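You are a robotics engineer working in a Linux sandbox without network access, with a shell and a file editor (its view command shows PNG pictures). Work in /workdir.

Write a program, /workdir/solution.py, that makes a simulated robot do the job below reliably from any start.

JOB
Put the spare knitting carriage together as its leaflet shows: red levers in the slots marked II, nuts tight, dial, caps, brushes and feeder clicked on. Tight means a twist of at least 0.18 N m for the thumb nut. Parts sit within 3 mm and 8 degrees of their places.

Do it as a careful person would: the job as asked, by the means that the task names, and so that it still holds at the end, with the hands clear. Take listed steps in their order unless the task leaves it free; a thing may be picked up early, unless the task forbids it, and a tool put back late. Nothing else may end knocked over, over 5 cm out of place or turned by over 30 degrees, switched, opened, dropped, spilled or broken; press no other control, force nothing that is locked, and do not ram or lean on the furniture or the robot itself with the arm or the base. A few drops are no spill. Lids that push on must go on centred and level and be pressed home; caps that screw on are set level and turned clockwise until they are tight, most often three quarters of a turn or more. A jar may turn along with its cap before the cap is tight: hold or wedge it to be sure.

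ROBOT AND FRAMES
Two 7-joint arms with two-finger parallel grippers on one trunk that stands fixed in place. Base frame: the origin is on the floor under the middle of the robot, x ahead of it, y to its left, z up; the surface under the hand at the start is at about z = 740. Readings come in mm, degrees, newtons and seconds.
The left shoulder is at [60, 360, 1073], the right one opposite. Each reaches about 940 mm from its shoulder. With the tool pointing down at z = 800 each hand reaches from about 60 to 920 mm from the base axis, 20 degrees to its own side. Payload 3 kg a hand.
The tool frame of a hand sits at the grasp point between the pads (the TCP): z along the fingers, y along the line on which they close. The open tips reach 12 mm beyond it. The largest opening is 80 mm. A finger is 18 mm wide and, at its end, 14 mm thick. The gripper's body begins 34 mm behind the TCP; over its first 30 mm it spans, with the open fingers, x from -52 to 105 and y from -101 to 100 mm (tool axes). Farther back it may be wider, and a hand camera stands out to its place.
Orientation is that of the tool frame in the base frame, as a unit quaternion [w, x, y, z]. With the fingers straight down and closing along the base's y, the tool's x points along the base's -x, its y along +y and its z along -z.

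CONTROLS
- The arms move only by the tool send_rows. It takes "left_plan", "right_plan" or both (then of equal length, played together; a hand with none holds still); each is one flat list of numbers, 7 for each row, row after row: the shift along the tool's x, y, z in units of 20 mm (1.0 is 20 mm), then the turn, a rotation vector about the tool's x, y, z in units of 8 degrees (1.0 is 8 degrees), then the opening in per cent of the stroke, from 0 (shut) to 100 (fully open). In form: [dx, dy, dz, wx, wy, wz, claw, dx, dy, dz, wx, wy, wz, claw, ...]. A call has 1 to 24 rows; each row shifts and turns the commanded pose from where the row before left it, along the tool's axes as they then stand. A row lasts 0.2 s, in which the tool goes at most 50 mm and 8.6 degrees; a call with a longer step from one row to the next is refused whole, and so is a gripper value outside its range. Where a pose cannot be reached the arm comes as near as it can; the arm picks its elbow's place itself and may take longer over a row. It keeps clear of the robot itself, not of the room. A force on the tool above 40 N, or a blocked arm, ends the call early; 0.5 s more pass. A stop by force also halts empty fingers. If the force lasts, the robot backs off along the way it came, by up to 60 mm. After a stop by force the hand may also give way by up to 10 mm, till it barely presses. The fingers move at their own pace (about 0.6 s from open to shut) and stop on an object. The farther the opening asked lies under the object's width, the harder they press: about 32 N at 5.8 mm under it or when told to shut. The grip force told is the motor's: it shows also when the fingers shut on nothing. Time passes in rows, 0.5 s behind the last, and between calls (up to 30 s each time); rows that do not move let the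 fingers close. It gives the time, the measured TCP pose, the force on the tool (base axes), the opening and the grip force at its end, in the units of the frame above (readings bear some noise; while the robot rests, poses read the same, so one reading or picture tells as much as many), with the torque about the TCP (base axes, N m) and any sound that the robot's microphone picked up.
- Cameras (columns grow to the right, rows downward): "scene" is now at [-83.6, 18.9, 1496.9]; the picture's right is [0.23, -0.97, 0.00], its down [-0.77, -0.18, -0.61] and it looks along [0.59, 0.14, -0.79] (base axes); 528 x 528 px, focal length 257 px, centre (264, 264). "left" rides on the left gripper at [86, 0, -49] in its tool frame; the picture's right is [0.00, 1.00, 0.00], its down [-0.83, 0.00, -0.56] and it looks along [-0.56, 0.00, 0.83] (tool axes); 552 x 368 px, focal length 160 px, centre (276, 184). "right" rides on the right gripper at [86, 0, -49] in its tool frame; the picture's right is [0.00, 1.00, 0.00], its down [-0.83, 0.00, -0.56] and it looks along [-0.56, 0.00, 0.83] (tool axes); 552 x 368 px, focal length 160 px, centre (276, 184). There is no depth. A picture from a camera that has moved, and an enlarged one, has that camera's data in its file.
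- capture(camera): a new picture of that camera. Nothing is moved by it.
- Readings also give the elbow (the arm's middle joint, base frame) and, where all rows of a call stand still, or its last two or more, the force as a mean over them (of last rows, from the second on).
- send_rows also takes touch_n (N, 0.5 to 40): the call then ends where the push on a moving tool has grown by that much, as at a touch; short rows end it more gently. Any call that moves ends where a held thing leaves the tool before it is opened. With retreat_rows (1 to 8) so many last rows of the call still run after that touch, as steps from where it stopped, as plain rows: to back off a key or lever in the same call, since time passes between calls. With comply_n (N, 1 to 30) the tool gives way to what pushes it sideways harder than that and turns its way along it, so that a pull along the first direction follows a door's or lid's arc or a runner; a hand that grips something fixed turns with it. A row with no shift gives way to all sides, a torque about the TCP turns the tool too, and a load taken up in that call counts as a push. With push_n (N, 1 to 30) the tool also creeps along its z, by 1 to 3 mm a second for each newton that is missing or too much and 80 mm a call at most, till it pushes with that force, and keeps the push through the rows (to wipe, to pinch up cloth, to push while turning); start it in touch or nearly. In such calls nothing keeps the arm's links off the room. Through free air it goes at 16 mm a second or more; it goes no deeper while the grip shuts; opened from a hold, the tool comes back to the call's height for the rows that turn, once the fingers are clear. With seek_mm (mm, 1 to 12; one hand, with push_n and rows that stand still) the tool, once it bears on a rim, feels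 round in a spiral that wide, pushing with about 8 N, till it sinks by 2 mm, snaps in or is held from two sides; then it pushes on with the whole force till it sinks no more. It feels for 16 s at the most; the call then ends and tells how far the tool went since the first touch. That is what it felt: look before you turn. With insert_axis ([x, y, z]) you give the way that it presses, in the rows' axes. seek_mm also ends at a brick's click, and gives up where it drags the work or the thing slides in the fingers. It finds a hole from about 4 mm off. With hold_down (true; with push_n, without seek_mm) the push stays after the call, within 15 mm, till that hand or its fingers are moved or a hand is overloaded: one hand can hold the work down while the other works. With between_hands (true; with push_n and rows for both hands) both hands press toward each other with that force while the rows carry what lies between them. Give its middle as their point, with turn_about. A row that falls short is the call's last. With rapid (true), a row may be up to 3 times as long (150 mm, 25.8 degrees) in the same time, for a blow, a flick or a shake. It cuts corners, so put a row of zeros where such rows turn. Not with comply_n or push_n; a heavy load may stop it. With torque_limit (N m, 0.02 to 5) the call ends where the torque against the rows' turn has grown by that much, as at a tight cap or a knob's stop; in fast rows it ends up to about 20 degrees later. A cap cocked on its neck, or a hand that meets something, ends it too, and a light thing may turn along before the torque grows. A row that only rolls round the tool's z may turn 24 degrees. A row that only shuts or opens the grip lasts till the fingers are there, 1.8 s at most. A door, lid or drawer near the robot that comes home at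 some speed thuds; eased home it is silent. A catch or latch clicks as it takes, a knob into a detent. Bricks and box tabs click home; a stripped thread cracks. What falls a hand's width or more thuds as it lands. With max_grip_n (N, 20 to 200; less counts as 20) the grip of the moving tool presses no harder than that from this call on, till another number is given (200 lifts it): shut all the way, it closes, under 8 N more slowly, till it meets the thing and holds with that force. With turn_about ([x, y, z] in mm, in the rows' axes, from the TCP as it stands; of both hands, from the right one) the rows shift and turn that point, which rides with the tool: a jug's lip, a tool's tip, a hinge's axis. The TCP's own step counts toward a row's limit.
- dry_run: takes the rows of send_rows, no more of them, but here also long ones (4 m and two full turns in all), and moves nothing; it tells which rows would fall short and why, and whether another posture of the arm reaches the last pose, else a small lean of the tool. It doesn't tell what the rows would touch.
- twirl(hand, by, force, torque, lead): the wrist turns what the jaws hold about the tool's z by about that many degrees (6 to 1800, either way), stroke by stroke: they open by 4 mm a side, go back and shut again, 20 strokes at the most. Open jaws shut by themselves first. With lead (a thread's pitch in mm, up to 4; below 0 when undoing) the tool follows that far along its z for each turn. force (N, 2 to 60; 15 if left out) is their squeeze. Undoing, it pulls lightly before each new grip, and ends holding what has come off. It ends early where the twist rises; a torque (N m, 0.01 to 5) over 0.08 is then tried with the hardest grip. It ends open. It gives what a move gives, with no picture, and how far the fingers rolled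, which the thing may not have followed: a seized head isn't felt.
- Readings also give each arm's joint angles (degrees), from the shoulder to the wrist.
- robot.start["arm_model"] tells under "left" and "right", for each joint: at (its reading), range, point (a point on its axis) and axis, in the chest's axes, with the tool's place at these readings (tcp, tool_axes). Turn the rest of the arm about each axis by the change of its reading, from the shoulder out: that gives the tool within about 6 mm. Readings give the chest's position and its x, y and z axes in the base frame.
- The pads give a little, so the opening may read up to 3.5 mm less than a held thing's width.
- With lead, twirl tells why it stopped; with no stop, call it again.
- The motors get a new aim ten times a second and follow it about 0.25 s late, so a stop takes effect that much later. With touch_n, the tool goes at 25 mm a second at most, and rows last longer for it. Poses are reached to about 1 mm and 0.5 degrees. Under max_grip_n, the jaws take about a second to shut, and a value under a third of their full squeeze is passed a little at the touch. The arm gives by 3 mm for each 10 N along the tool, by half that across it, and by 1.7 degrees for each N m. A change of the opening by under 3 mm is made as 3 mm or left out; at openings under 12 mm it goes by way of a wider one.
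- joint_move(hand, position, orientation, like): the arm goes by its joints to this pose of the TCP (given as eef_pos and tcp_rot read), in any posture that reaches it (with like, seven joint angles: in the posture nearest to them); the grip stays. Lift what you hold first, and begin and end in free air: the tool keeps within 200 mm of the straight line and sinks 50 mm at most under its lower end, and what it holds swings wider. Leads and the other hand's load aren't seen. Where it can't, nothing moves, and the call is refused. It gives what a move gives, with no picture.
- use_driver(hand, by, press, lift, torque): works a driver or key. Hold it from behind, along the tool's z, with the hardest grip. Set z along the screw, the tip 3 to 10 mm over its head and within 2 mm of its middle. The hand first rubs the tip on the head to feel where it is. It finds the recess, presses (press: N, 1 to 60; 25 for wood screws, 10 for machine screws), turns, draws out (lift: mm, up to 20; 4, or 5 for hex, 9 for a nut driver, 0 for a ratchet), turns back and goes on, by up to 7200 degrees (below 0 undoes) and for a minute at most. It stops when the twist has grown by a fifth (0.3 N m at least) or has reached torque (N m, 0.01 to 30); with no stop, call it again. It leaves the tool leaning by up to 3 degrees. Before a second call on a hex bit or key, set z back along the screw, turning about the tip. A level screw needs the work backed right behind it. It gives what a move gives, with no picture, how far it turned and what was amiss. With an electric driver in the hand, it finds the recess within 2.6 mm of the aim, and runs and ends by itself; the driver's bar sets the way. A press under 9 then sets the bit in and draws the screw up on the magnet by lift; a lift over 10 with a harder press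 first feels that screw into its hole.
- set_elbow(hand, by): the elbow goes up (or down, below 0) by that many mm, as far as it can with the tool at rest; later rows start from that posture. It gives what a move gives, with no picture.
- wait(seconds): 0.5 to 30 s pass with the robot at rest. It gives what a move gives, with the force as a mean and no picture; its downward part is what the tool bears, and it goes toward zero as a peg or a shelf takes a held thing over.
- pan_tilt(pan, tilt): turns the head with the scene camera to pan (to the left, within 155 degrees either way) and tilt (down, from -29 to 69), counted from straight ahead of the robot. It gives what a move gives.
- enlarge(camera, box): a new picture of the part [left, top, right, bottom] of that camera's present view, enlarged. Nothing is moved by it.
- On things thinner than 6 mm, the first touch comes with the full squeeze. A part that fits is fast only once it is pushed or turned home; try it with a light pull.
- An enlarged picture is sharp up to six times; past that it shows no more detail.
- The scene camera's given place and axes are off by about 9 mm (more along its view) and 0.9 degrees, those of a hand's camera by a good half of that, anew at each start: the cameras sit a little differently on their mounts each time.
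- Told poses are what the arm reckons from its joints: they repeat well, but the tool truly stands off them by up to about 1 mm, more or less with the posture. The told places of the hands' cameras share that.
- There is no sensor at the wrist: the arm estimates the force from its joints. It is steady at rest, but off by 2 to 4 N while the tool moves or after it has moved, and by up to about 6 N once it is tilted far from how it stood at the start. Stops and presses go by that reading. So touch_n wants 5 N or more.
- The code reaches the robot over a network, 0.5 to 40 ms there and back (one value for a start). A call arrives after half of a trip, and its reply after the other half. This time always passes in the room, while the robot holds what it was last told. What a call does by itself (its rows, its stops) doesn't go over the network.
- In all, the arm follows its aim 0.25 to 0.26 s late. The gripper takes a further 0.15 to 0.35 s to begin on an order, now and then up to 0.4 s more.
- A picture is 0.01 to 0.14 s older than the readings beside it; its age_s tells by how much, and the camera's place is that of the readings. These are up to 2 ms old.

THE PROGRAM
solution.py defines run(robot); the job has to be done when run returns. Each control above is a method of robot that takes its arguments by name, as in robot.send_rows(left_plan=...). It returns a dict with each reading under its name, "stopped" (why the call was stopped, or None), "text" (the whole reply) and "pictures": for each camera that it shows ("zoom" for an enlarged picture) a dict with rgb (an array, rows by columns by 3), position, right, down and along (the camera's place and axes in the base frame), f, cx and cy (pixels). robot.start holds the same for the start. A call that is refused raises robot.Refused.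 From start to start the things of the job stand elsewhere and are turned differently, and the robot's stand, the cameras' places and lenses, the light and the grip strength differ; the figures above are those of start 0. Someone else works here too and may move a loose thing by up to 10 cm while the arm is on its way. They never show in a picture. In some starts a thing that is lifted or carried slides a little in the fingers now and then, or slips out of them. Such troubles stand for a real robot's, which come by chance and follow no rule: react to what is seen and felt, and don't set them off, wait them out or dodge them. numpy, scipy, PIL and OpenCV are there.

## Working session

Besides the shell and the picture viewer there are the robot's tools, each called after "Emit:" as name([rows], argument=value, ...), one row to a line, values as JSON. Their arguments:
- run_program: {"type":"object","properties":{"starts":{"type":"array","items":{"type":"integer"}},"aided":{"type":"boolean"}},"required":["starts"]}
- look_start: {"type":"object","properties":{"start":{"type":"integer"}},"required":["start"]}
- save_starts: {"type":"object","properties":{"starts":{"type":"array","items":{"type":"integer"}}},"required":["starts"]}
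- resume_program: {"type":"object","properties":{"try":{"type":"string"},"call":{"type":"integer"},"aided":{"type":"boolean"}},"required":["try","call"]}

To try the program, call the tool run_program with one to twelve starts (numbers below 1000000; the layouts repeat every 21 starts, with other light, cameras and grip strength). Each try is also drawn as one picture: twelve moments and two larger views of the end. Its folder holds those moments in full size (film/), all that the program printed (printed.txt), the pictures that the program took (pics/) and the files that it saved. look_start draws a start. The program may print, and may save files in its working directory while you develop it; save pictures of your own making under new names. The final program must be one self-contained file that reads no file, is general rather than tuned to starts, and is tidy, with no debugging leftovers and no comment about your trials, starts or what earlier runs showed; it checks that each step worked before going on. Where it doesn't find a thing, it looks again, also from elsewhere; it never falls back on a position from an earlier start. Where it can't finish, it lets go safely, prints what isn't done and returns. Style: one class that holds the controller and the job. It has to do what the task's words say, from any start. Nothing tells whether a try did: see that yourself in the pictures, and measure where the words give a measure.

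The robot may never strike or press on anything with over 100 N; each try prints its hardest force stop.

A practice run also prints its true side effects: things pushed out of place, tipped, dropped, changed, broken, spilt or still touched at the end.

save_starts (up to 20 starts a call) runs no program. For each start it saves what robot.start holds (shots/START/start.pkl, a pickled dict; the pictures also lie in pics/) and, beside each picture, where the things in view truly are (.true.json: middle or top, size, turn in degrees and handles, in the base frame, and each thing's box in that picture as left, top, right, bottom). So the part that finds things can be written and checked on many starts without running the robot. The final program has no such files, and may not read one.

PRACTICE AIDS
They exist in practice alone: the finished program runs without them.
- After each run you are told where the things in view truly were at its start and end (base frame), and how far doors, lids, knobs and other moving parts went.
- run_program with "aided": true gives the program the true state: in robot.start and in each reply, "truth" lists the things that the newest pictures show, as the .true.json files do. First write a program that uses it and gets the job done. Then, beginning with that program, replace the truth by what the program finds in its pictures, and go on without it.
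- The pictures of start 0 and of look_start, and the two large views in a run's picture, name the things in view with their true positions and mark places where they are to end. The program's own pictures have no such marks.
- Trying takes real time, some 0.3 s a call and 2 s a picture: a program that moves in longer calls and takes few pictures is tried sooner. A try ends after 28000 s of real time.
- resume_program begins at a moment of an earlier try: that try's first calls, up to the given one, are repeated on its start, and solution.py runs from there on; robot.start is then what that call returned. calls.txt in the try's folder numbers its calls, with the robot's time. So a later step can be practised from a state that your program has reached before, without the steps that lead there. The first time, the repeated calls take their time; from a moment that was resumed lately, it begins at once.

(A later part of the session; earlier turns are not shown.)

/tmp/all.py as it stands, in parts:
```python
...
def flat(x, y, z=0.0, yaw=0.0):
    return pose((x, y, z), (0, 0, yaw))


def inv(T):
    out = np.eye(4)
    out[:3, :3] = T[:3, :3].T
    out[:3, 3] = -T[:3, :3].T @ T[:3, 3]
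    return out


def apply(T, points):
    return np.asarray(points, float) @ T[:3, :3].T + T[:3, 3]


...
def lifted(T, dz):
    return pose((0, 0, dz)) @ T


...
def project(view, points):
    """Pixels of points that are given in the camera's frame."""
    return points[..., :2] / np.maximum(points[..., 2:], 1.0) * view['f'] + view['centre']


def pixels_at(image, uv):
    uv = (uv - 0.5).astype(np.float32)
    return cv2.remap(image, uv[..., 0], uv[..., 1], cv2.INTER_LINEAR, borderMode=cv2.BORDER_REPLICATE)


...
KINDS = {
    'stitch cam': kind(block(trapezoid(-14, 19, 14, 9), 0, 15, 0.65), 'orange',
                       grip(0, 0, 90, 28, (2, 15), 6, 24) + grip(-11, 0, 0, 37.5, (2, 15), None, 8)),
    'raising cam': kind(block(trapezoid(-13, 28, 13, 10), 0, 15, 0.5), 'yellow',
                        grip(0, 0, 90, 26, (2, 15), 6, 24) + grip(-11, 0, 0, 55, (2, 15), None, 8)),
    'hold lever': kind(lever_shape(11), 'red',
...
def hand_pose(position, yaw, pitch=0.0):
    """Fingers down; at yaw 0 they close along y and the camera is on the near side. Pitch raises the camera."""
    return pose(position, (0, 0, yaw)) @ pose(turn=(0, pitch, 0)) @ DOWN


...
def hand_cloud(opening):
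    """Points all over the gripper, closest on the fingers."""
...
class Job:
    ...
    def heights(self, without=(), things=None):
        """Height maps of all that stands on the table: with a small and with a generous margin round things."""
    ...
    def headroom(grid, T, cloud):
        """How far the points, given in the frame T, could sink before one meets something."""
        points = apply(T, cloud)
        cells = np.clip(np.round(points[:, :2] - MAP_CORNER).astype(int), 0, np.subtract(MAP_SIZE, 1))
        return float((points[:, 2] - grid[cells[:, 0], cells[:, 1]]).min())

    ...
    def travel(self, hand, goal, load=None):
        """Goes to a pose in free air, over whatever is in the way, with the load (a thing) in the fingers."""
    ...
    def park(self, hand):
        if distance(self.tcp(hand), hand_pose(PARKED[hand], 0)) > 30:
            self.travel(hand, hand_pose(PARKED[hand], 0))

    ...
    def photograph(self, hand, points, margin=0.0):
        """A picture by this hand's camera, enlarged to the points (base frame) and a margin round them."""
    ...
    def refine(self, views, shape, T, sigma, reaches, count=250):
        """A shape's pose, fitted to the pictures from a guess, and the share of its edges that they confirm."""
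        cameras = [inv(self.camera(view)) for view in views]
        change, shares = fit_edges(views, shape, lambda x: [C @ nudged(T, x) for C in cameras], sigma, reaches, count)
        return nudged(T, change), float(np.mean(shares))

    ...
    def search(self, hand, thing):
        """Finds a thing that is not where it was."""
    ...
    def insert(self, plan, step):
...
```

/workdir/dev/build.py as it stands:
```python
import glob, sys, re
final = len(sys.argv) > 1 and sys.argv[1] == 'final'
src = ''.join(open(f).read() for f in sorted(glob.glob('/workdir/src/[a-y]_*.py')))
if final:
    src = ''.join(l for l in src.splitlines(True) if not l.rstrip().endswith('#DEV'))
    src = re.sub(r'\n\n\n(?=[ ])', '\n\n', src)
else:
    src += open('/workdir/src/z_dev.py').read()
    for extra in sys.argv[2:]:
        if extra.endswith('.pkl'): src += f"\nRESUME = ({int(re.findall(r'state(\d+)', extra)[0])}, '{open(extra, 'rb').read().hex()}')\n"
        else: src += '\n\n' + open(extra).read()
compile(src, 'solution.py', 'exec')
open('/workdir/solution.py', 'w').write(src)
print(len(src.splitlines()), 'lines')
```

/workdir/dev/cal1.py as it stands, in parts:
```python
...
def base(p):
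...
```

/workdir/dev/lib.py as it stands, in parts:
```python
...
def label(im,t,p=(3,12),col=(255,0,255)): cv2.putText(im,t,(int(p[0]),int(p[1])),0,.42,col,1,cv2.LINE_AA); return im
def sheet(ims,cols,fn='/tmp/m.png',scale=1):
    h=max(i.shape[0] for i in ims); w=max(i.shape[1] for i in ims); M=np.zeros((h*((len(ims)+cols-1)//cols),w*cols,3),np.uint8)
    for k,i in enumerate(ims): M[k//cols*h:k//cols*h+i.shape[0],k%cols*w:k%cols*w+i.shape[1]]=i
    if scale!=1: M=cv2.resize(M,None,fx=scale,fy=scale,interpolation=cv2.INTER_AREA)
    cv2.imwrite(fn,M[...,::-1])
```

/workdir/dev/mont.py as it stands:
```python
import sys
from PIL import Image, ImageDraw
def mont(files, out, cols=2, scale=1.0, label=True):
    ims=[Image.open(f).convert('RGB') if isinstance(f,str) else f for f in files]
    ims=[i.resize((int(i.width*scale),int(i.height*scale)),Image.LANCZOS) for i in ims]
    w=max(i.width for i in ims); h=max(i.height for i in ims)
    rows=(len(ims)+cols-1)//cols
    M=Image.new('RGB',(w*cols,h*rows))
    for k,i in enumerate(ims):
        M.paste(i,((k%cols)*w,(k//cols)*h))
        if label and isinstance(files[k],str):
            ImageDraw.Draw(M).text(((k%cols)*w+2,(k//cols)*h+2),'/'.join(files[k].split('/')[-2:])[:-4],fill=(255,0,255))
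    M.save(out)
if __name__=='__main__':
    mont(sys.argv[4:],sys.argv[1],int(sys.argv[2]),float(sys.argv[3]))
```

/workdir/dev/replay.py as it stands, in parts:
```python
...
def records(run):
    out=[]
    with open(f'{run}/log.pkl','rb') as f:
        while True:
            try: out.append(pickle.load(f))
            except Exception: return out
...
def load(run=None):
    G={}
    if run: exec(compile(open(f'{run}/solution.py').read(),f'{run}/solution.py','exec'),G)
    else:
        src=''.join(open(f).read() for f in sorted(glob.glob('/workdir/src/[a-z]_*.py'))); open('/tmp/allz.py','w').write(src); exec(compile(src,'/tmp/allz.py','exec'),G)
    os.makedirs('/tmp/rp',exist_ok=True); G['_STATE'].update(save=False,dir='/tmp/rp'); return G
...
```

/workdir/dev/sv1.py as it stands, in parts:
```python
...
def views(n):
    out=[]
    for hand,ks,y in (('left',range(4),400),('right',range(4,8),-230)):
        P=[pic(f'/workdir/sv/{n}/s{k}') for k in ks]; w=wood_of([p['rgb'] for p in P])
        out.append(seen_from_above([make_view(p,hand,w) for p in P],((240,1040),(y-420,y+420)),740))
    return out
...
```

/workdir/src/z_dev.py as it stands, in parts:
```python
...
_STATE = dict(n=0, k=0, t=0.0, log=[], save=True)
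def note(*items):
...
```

View /tmp/m.png

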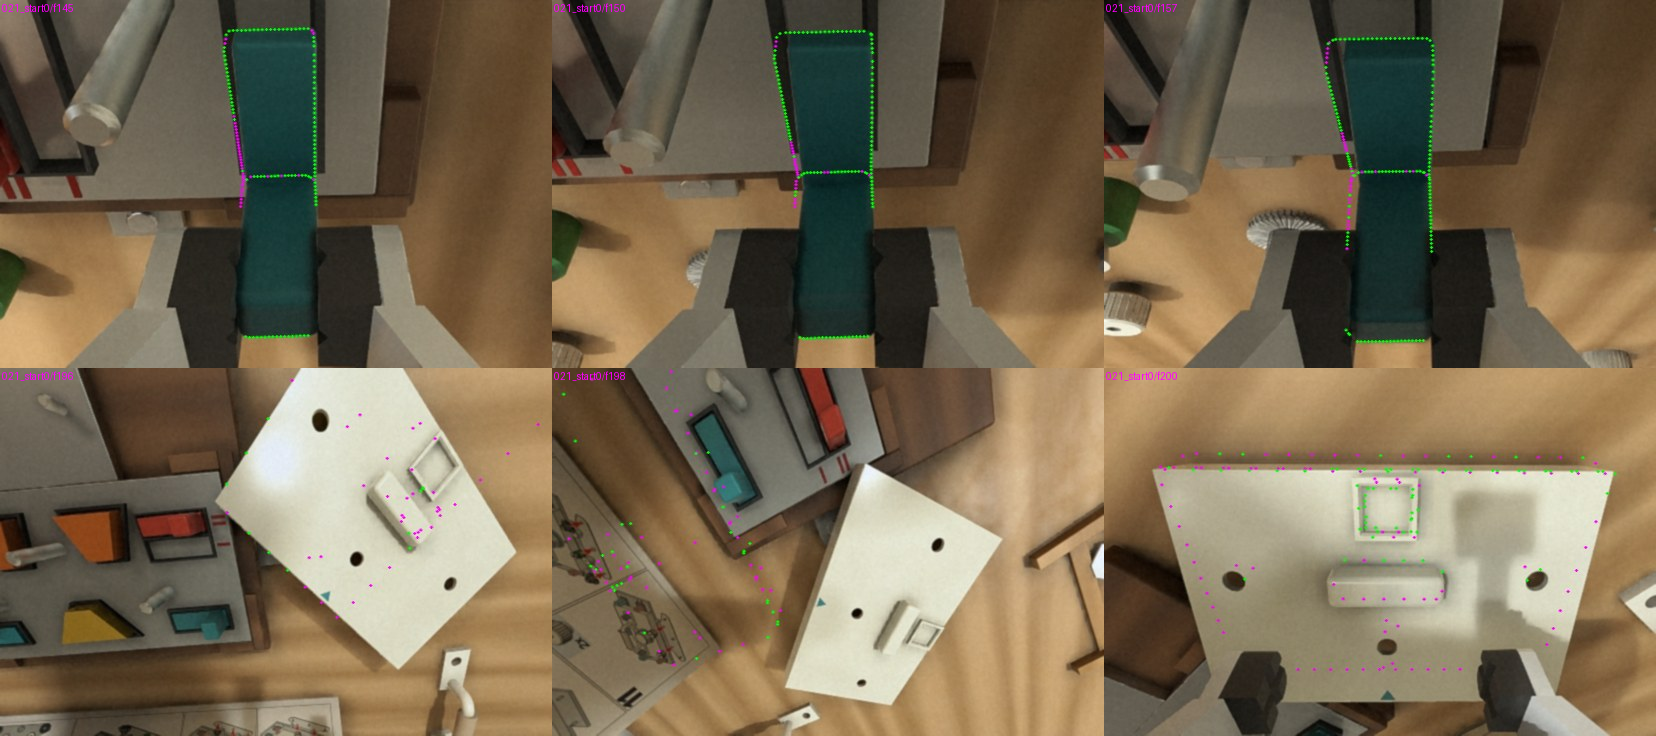

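```bash
cd /workdir && ls . dev runs | head -90; cat dev/sv1.py; ls runs/002_start0 runs/003_start0 2>/dev/null | head -40
```

```text
.:
dev
pics
runs
shots
solution.py
src
start0
sv

dev:
base.py
build.py
cal0.py
cal1.py
cal2.py
cal3.py
cal4.py
cal5.py
cal6.py
col1.py
e1.py
e2.py
e3.py
e4.py
e5.py
e6.py
far.py
fitdev.py
geo.py
lays.pkl
lays.py
lib.py
mont.py
mosaic.py
old_geom.py
plan1.py
plan2.py
replay.py
settle.py
settle2.py
sv1.py
sv2.py
x_nut.py

runs:
002_start1
003_start0
004_start0
005_start0
006_start0
007_start0
008_start0
008_start1
008_start16
009_start10
009_start2
009_start3
009_start4
009_start5
009_start6
009_start7
009_start8
009_start9
010_start11
010_start12
010_start13
010_start14
010_start15
010_start17
010_start18
010_start19
011_start0
012_start0
013_start0
014_start0
015_start0
016_start0
017_start0
018_start0
019_start0
020_start0
021_start0
021_start1
021_start10
021_start16
021_start2
from lib import *
def views(n):
    out=[]
    for hand,ks,y in (('left',range(4),400),('right',range(4,8),-230)):
        P=[pic(f'/workdir/sv/{n}/s{k}') for k in ks]; w=wood_of([p['rgb'] for p in P])
        out.append(seen_from_above([make_view(p,hand,w) for p in P],((240,1040),(y-420,y+420)),740))
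    return out
def turns(a): return [flat(0,0,0,y) for y in a]
if __name__=='__main__':
  ims=[]
  for n in map(int,sys.argv[1:]):
    V=views(n); t0=time.time(); best=[]
    for v in V:
        cam=v['told']@v['turn']
        best+=[(s,T,v) for s,T in search_shape(v,cam,BASE,None,grid_within(330,4)+(650,150,761.5),4,turns(range(-12,13,3)))]
    s,B,v=max(best,key=lambda b:b[0]); cam=v['told']@v['turn']
    x,q=fit_edges([v],BASE,lambda x:[inv(cam)@nudged(B,x)],[4,4,2,.5,.5,3],(4,2,1.5)); B=nudged(B,x)
    L=[]
    for v in V:
        cam=v['told']@v['turn']
        L+=[(s,T,v) for s,T in search_shape(v,cam,LEAFLET,'pale',grid_within(110,4)+apply(B,(170,0,-21.5)),4,turns(np.arange(-12,13,1.5)))]
    sl,TL,vl=max(L,key=lambda b:b[0])
    print(n,'base',[round(b[0],2) for b in best],B[:3,3],round(yaw_of(B),1),np.round(q,2),'leaf',[round(b[0],2) for b in L],(inv(B)@TL)[:3,3],round(yaw_of(TL),1),round(time.time()-t0,1))
    for v in V:
        im=img(v); cam=v['told']@v['turn']; draw(im,v,BASE,inv(cam)@B,count=600); draw(im,v,LEAFLET,inv(cam)@TL,(255,0,255),600); ims.append(im)
        if len(sys.argv)<4:
          colour_mask(v,'pale'); ims.append(np.array([(120,80,40),(80,50,20),(255,255,255),(170,170,170),(0,0,0),(255,0,0),(255,128,0),(255,255,0),(0,200,200),(0,0,255),(0,255,0)],np.uint8)[v['colours']])
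  sheet(ims[:8],4,scale=.48)
runs/003_start0:
a_base.json
a_base.png
a_l.json
a_l.png
a_leaf.json
a_leaf.png
a_ll.json
a_ll.png
a_m.json
a_m.png
a_r.json
a_r.png
a_scene.json
a_scene.png
b_left.json
b_left.png
b_z.json
b_z.png
c_left.json
c_left.png
calls.txt
film
film.png
pics
printed.txt
solution.py
```

```bash
cd /workdir && ls runs/004_start0 runs/005_start0 runs/002_start1 pics | grep -v json | tr '\n' ' '; cat > /tmp/a.py <<'E'
import sys; sys.path.insert(0,'/workdir/dev')
from sv1 import *
LAY=pickle.load(open('/workdir/dev/lays.pkl','rb'))
ims=[];walls=[]
for n in range(20):
    V=views(n); B=LAY[n][0]; row=[]
    v=V[0]; cam=v['told']@v['turn']
    for side in (1,-1):
        X,Y=np.meshgrid(np.arange(-30,25,.5),side*np.arange(100,130,.5))
        uv=project(v,apply(inv(cam)@B,np.stack([X,Y,0*X],-1)))
        row.append(np.clip(pixels_at(v['rgb'],uv),0,255).astype(np.uint8))
    ims.append(label(np.vstack(row).copy(),str(n)))
    X,Y=np.meshgrid(np.arange(250,400,1.),np.arange(260,380,1.))
    uv=project(v,apply(inv(cam)@B,np.stack([X,Y,0*X-22],-1)))
    im=np.clip(pixels_at(v['rgb'],uv),0,255).astype(np.uint8); im[:8,105]=(255,0,0); walls.append(label(cv2.resize(im,(110,120)),str(n)))
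sheet(ims+walls,10,scale=1.4)
E
python3 /tmp/a.py
```

```text
pics:  runs/002_start1: pics  runs/004_start0: calls.txt film film.png leaf00.png leaf01.png leaf02.png leaf03.png leaf04.png leaf05.png leaf06.png leaf07.png leaf08.png leaf09.png leaf10.png leaf11.png pics printed.txt solution.py top.png top_z.png  runs/005_start0: base0.png base1.png base2.png base3.png base4.png base5.png base6.png brush_0.png brush_1.png brush_t.png bz0.png bz1.png bz2.png bz3.png bz4.png bz5.png bz6.png calls.txt cap_0.png cap_1.png cap_t.png cover_0.png cover_1.png cover_2.png cover_t.png dial_0.png dial_1.png dial_t.png feeder_0.png feeder_1.png feeder_t.png film film.png handle_0.png handle_1.png handle_2.png handle_t.png hold_0.png hold_1.png hold_2.png hold_t.png nut_0.png nut_1.png nut_t.png pics printed.txt rcam_0.png rcam_1.png rcam_2.png rcam_t.png ring_0.png ring_1.png ring_t.png scam_0.png scam_1.png scam_2.png scam_t.png sinker_0.png sinker_1.png sinker_2.png sinker_t.png slip_0.png slip_1.png slip_2.png slip_t.png solution.py trip_0.png trip_1.png trip_t.png 
```

View /tmp/m.png

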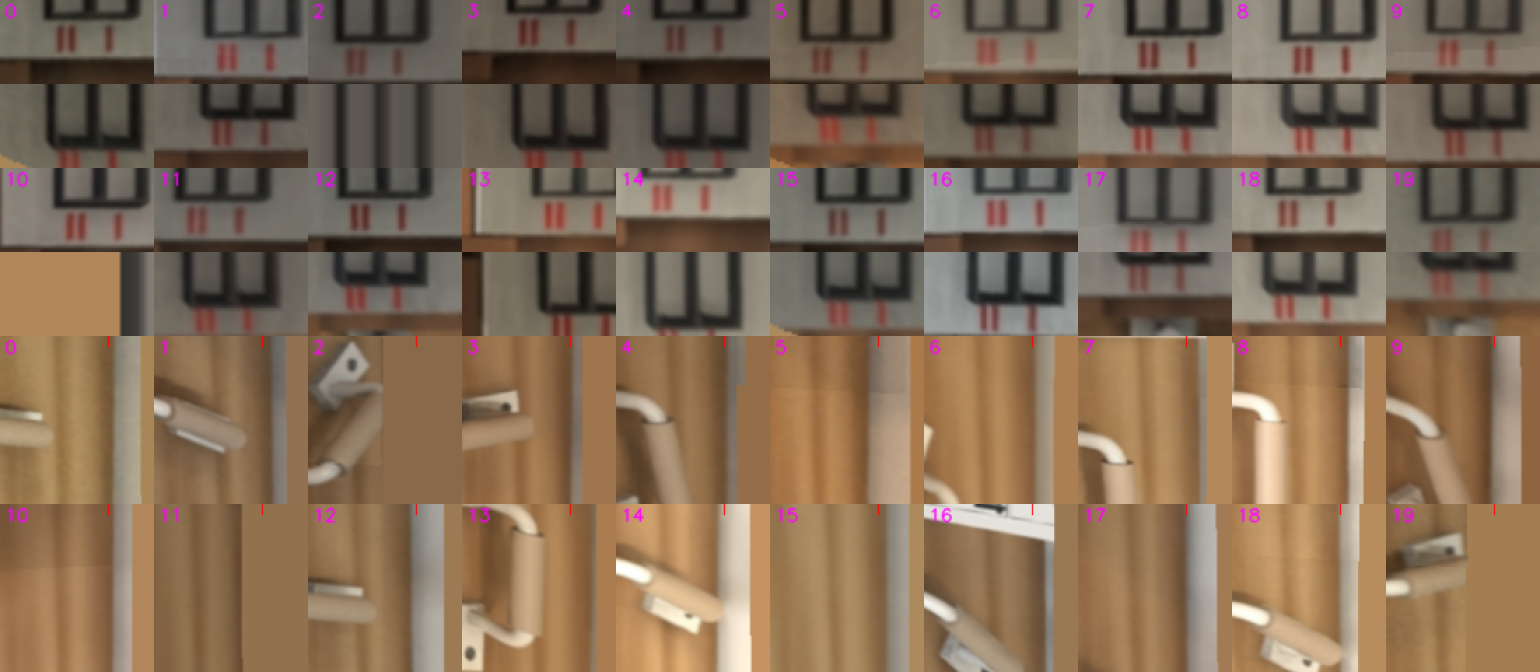

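```bash
cd /workdir && python3 dev/mont.py /tmp/m.png 4 0.72 runs/004_start0/leaf*.png
```

```text
(no output)
```

View /tmp/m.png

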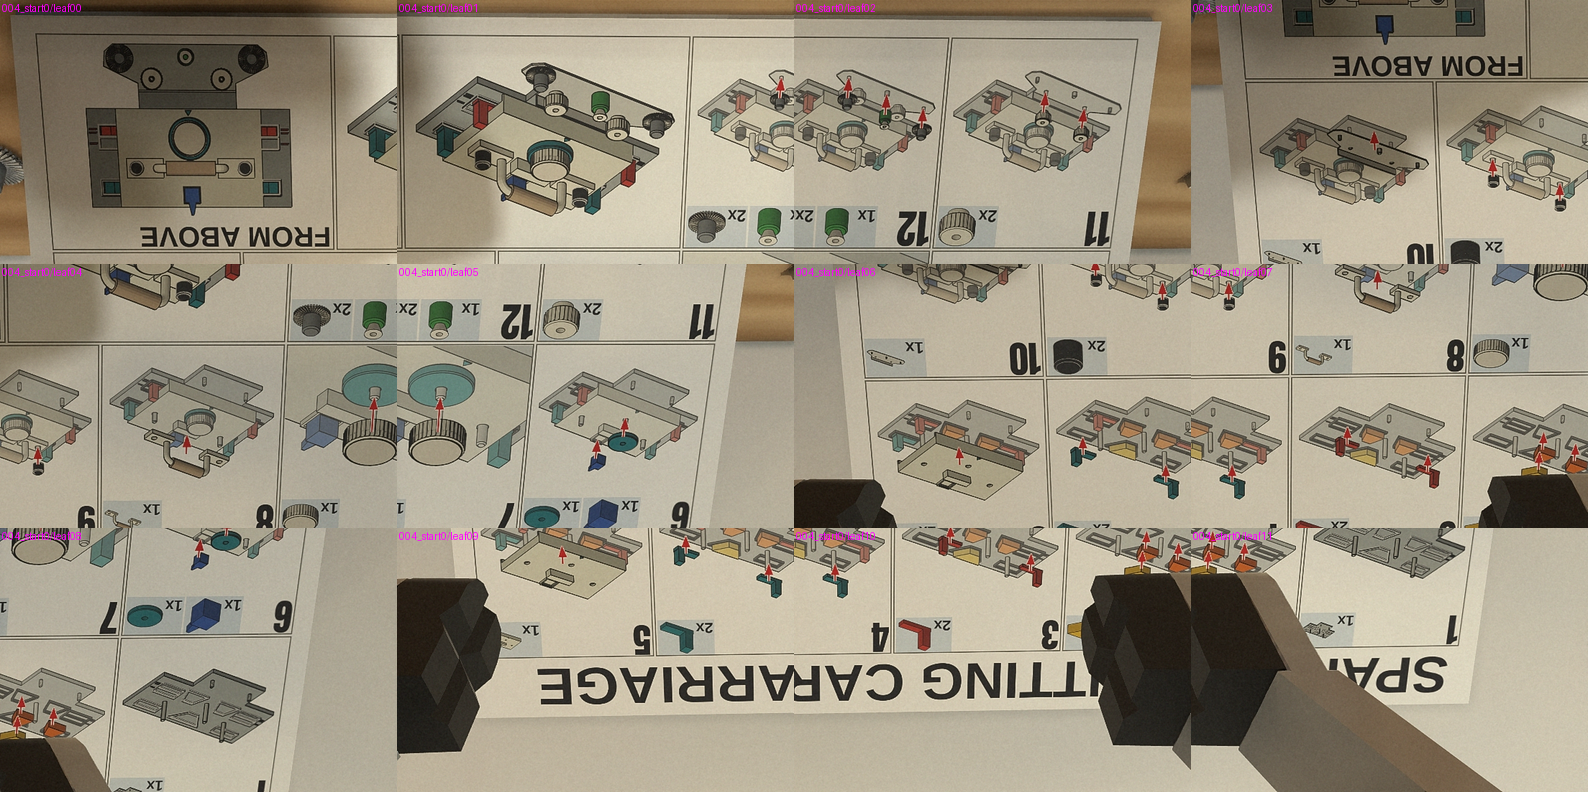

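```bash
cd /workdir && cat > /tmp/a.py <<'E'
import sys,re; sys.path.insert(0,'dev')
from replay import *
rows=[]
for run in ('021_start2','021_start0','021_start10','021_start16'):
    R=records('runs/'+run); last=None
    for l in open(f'runs/{run}/notes.txt'):
        m=re.match(r'\s*(\d+)\s+\d+s (\w+) (.*)',l)
        if not m: continue
        k=int(m[1])
        if m[2]=='MOVE': kind=m[3].split(' f')[0]
        if m[2]=='slide': last=k
        if m[2]=='down' and last==k-2:
            e=np.array(re.search(r'\[(.*?)\]',m[3])[1].split(),float); h='left' if 'left_plan' in R[k][1] else 'right'
            p=lambda k:np.array(R[k][2][h+'_eef_pos'])
            hov=p(k-3)-p(k)+e if R[k-3][0]=='send_rows' else None
            print(run[-2:],h[0],f'{kind:16s}', 'hover',None if hov is None else hov[:2],'pre',(p(k-1)-p(k)+e)[:2],'end',e)
E
python3 /tmp/a.py
```

```text
t2 l 0 stitch cam     hover [ 1.01 -0.36] pre [-0.19 -0.76] end [ 0.51 -0.66  0.07]
t2 r 1 stitch cam     hover [ 0.51 -0.65] pre [0.61 0.35] end [0.91 0.25 2.91]
t2 r 1 stitch cam     hover [0.41 0.05] pre [ 0.21 -0.15] end [ 0.71 -0.65  0.11]
t2 r 1 stitch cam     hover [0.41 0.05] pre [ 0.21 -0.15] end [ 0.71 -0.65  0.11]
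t2 l 2 raising cam    hover [ 1.03 -0.42] pre [ 0.13 -0.42] end [ 0.63 -0.72  1.28]
t2 l 3 hold lever     hover [-0.05 -0.04] pre [ 0.35 -0.14] end [ 0.55 -0.54  0.11]
t2 l 4 hold lever     hover [1.03 0.33] pre [ 0.03 -0.67] end [ 0.63 -0.77  6.74]
t2 l 4 hold lever     hover [0.65 0.55] pre [-0.05 -0.65] end [ 0.25 -0.85  0.77]
t2 l 4 hold lever     hover [0.65 0.55] pre [-0.05 -0.65] end [ 0.25 -0.85  0.77]
t2 l 5 slip lever     hover [0.19 1.13] pre [0.59 0.03] end [ 0.79 -0.27  1.15]
t2 l 6 slip lever     hover [0.28 0.33] pre [-0.02  0.43] end [-0.02  0.53  0.66]
t2 l 7 cover          hover [-1.11 -0.82] pre [-0.01  0.28] end [-0.01 -0.12  0.91]
t2 r 8 tripper        hover [0.43 0.01] pre [0.33 0.11] end [0.43 0.01 0.48]
t2 r 9 ring           hover [0.66 0.02] pre [0.96 0.12] end [ 1.26 -0.28 15.6 ]
t2 r 9 ring           hover [-0.64  0.92] pre [-0.04  0.22] end [ 0.76 -0.18  0.2 ]
t2 r 9 ring           hover [-0.64  0.92] pre [-0.04  0.22] end [ 0.76 -0.18  0.2 ]
t2 r 10 dial          hover [ 1.2  -0.11] pre [1.5  0.39] end [0.9  0.49 8.07]
t2 r 10 dial          hover [ 0.1  -0.01] pre [-0.1  -0.21] end [ 0.8  -0.21  7.57]
t2 r 10 dial          hover [ 0.1  -0.01] pre [-0.1  -0.21] end [ 0.8  -0.21  7.57]
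t2 r 10 dial          hover [-0.5   0.49] pre [-0.3   0.69] end [ 0.1  -0.01  7.87]
t2 l 11 handle        hover [-0.26  0.07] pre [-0.06  0.17] end [ 0.34 -0.33  0.71]
t2 l 12 cap           hover [0.43 0.47] pre [0.53 0.07] end [ 1.23 -0.43  1.68]
t2 l 13 cap           hover [0.49 0.52] pre [0.59 0.02] end [ 0.99 -0.58  1.68]
t2 l 14 sinker plate  hover [ 0.28 -0.18] pre [-0.62 -0.18] end [ 0.38 -0.28  0.29]
t2 l 15 nut           hover [-0.15 -0.22] pre [ 0.15 -0.92] end [-0.15 -0.22  0.62]
t2 l 16 nut           hover [-0.01 -0.22] pre [0.29 0.08] end [-0.11 -0.02  0.18]
t2 r 17               hover [0.05 0.3 ] pre [ 0.95 -0.2 ] end [1.05 0.3  8.05]
t2 r 17               hover [ 0.06 -0.61] pre [-0.14  0.19] end [ 0.16 -0.21  7.38]
t2 r 17               hover [ 0.06 -0.61] pre [-0.14  0.19] end [ 0.16 -0.21  7.38]
t2 r 18 brush         hover [-0.25  2.25] pre [ 0.05 -0.05] end [0.95 0.85 0.96]
t2 r 19 brush         hover [0.74 1.14] pre [1.04 0.84] end [0.94 0.94 6.85]
t2 r 19 brush         hover [-0.25  0.2 ] pre [ 0.55 -0.5 ] end [ 0.65 -0.5   8.22]
t2 r 19 brush         hover [-0.25  0.2 ] pre [ 0.55 -0.5 ] end [ 0.65 -0.5   8.22]
t2 r 19 brush         hover [-0.25 -0.4 ] pre [0.05 0.6 ] end [0.65 0.9  0.62]
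t2 r 19 brush         hover [-0.25 -0.4 ] pre [0.05 0.6 ] end [0.65 0.9  0.62]
t0 r 0 stitch cam     hover [-0.26 -0.77] pre [-0.66  0.43] end [-0.06  0.73  0.51]
t0 r 1 stitch cam     hover [-0.56 -0.53] pre [ 0.04 -0.43] end [-0.26  1.07 -0.44]
t0 l 2 raising cam    hover [-0.48 -0.1 ] pre [0.02 0.1 ] end [-0.18 -0.8   0.69]
t0 l 3 hold lever     hover [ 0.46 -0.76] pre [-0.44  0.34] end [-0.04 -0.46  0.06]
t0 r 4 hold lever     hover [ 0.54 -0.53] pre [-0.66  0.17] end [-0.66  0.77  0.11]
t0 l 5 slip lever     hover [-0.4   1.66] pre [-0.6   0.06] end [0.   0.16 1.89]
t0 l 5 slip lever     hover [-0.5   0.91] pre [-1.    0.01] end [-0.1   0.11  2.64]
t0 l 6 slip lever     hover [0.1  0.64] pre [-0.   -0.36] end [-0.4  -0.56  4.98]
t0 l 6 slip lever     hover [0.4  1.99] pre [-0.3  -0.31] end [-0.6  -0.81  7.52]
t0 l 6 slip lever     hover [0.4  2.65] pre [ 0.3  -0.65] end [ 0.2  -3.45  7.39]
t0 l 6 slip lever     hover [-0.9   0.41] pre [-0.5  -0.89] end [-0.7  -0.59 -0.17]
10 r 0 stitch cam     hover [ 0.79 -0.47] pre [-0.11 -0.37] end [-0.31  0.03 -1.27]
10 l 1 stitch cam     hover [0.01 0.2 ] pre [-0.59 -0.3 ] end [ 0.11 -0.2  -0.07]
10 l 2 raising cam    hover [-0.51  0.33] pre [-0.21 -0.17] end [-0.11 -0.57 -0.05]
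10 r 3 hold lever     hover [ 2.12 -0.66] pre [-0.08  0.44] end [-0.58  0.34  0.46]
10 r 4 hold lever     hover [-0.5  -0.81] pre [-0.2   0.49] end [-0.4   0.49  1.47]
10 r 5 slip lever     hover [-0.91 -0.56] pre [-0.91 -0.56] end [-1.01 -0.56 -1.  ]
16 l 0 stitch cam     hover [-0.08  0.18] pre [-0.38  0.58] end [-0.28 -0.02 -0.07]
16 l 1 stitch cam     hover [-1.23  1.  ] pre [-0.33 -0.1 ] end [ 0.07 -0.3  -0.38]
16 l 2 raising cam    hover [0.13 0.9 ] pre [-0.37 -0.1 ] end [ 0.33 -0.3   2.73]
16 l 2 raising cam    hover [ 0.11 -0.92] pre [-0.19  0.28] end [-0.09  0.48  0.56]
16 l 2 raising cam    hover [ 0.11 -0.92] pre [-0.19  0.28] end [-0.09  0.48  0.56]
16 l 3 hold lever     hover [-0.09  0.17] pre [0.21 0.37] end [ 0.51 -0.03 -0.56]
```

```bash
cd /workdir && python3 - <<'E'
import json,glob
names={}
for f in glob.glob('shots/*/pics/*.true.json'):
    for t in json.load(open(f))['things']: names.setdefault(t['name'],t)
for n,t in names.items(): print(n,t.get('size'),t.get('centre'))
E
cat > dev/x_side.py <<'E'
def assemble(self):
    h='left'; self.claw[h]=60
    for y,yaws in ((43,(-90,)),(-43,(80,-90))):
        for yaw in yaws:
            for pitch,dz in ((-12,60),(25,50)):
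                T=hand_pose(apply(self.base,(-62,y,dz)),yaw,pitch)
                while self.headroom(self.heights()[1],T,hand_cloud(60))<5: T=lifted(T,5)
                try: self.travel(h,T)
                except Trouble as e: note('TROUBLE',e); continue
                v=self.photograph(h,apply(self.base,[(-85,y,0),(-54,y,0),(-71,y,28)]),6)
                cv2.imwrite(f'side{_STATE["n"]}.png',np.clip(v['rgb'],0,255).astype(np.uint8)[...,::-1])
                for z in (2,7):
                    P,s=self.refine([v],KINDS['nut']['shape'],self.base@flat(-71,y,z),(.6,.6,2,.5,.5,1),(2,1.2,.8))
                    note('nut',y,z,(inv(self.base)@P)[:3,3],s)
    r=self.robot.dry_run(left_plan=[0,0,-2,0,0,0,50,0,0,-40,0,0,0,50,0,0,40,0,0,0,50]); note({k:v for k,v in r.items() if k!='pictures'})
    r=self.robot.dry_run(left_plan=[0,0,-2,0,0,0,50]); note({k:v for k,v in r.items() if k!='pictures'})
    self.park(h); self.robot.capture(camera='scene')
Job.assemble=assemble
E
python3 dev/build.py dev dev/x_side.py runs/021_start2/state516.pkl
```

```text
raising cam [56.0, 26.0, 15.0] [493.0, -220.0, 747.0]
stitch cam [38.0, 28.0, 15.0] [750.0, -140.0, 747.0]
loose hold lever [44.0, 11.0, 32.0] [609.0, -100.0, 756.0]
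loose slip lever [44.0, 14.0, 32.0] [405.0, 61.0, 756.0]
carriage cover [180.0, 120.0, 38.0] [675.0, 540.0, 759.0]
dial ring [52.0, 49.0, 8.0] [536.0, -73.0, 744.0]
loose carriage handle [160.0, 24.0, 52.0] [854.0, 479.0, 766.0]
counter tripper [18.0, 34.0, 18.0] [718.0, -227.0, 749.0]
sinker plate [202.0, 56.0, 14.0] [404.0, 445.0, 757.0]
numbered dial [44.0, 44.0, 17.0] [906.0, -192.0, 748.0]
handle cap [18.0, 18.0, 16.0] [708.0, -285.0, 748.0]
thumb nut [26.0, 25.0, 20.0] [485.0, 23.0, 750.0]
1514 lines
```

Emit:
resume_program(try="021_start2", call=516)

```text
start 2: the program ran to its end; ended at 1049 s after 18 calls; force stops 0; side effects: none; picture: runs/022_start2/film.png
truly, at the start (base frame, mm): raising cam middle [475.0, -53.0, 747.0], turned -24.0 degrees; stitch cam middle [387.0, -161.0, 747.0], turned -35.0 degrees; stitch cam middle [562.0, -157.0, 747.0], turned 97.0 degrees; loose hold lever middle [813.0, -10.0, 756.0], turned 86.0 degrees; loose slip lever middle [564.0, -239.0, 756.0], turned -133.0 degrees; loose hold lever middle [886.0, -181.0, 756.0], turned 9.0 degrees; loose slip lever middle [847.0, -404.0, 756.0], turned 142.0 degrees; carriage cover middle [679.0, 444.0, 759.0], turned -86.0 degrees; dial ring middle [637.0, -220.0, 744.0], turned 85.0 degrees; loose carriage handle middle [930.0, 427.0, 766.0], turned 136.0 degrees; counter tripper middle [620.0, -301.0, 749.0], turned 27.0 degrees; sinker plate middle [425.0, 323.0, 753.0], turned 27.0 degrees; numbered dial middle [719.0, -421.0, 748.0], turned -25.0 degrees; handle cap middle [816.0, 175.0, 748.0], turned 96.0 degrees; handle cap middle [399.0, -261.0, 748.0], turned -139.0 degrees; thumb nut middle [511.0, 137.0, 750.0], turned -38.0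 degrees
truly, at the end (base frame, mm): raising cam middle [744.0, 101.0, 769.0], turned -90.0 degrees; stitch cam middle [683.0, 136.0, 769.0], turned -90.0 degrees; stitch cam middle [682.0, 64.0, 769.0], turned -90.0 degrees; loose hold lever middle [680.0, 188.0, 778.0], turned 89.0 degrees; loose slip lever middle [748.0, 12.0, 778.0], turned -90.0 degrees; loose hold lever middle [679.0, 12.0, 778.0], turned -90.0 degrees; loose slip lever middle [749.0, 188.0, 778.0], turned 90.0 degrees; carriage cover middle [713.0, 100.0, 781.0], turned -90.0 degrees; dial ring middle [689.0, 100.0, 790.0], turned 43.0 degrees; loose carriage handle middle [725.0, 100.0, 812.0], turned 90.0 degrees; counter tripper middle [765.0, 101.0, 795.0], turned -90.0 degrees; sinker plate middle [605.0, 101.0, 769.0], turned -91.0 degrees; numbered dial middle [689.0, 100.0, 803.0], turned -51.0 degrees; handle cap middle [725.0, 32.0, 802.0], turned 80.0 degrees; handle cap middle [725.0, 168.0, 802.0], turned -91.0 degrees; thumb nut middle [618.0, 57.0, 779.0], turned -4.0 degrees
```

```bash
cd /workdir && cat runs/022_start2/notes.txt | cut -c1-700; python3 dev/mont.py /tmp/m.png 3 1 runs/022_start2/side*.png
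```

```text
518 1022s nut 43 2 [-70.63 42.99 1.84] 0.87
518 1022s nut 43 7 [-70.88 43.54 8.13] 0.26
520 1025s nut 43 2 [-70.62 43.14 2.21] 0.80
520 1025s nut 43 7 [-70.66 43.34 2.67] 0.81
523 1032s nut -43 2 [-71.53 -43.42 1.39] 0.22
523 1032s nut -43 7 [-71.33 -43.05 7.44] 0.87
525 1034s nut -43 2 [-71.14 -42.94 7.29] 0.80
525 1034s nut -43 7 [-71.14 -43.17 7.84] 0.80
528 1042s nut -43 2 [-70.90 -42.76 3.59] 0.17
528 1042s nut -43 7 [-71.10 -42.87 7.12] 0.81
530 1044s nut -43 2 [-71.11 -43.03 7.09] 0.73
530 1044s nut -43 7 [-71.07 -42.79 7.59] 0.81
531 1044s {'stopped': None, 'text': 'left hand would fall short: row 2, 3 (row 2: the arm is stretched; short by 533.0 mm and 0.0 degrees; another posture of the arm reaches the last pose)', 'left hand would fall short': 'row 2, 3 (row 2: the arm is stretched; short by 533.0 mm and 0.0 degrees; another posture of the arm reaches the last pose)'}
532 1044s {'stopped': None, 'text': 'every row is in reach', 'every row is in reach': ''}
534 1049s END real 18.18 cpu 2.58
```

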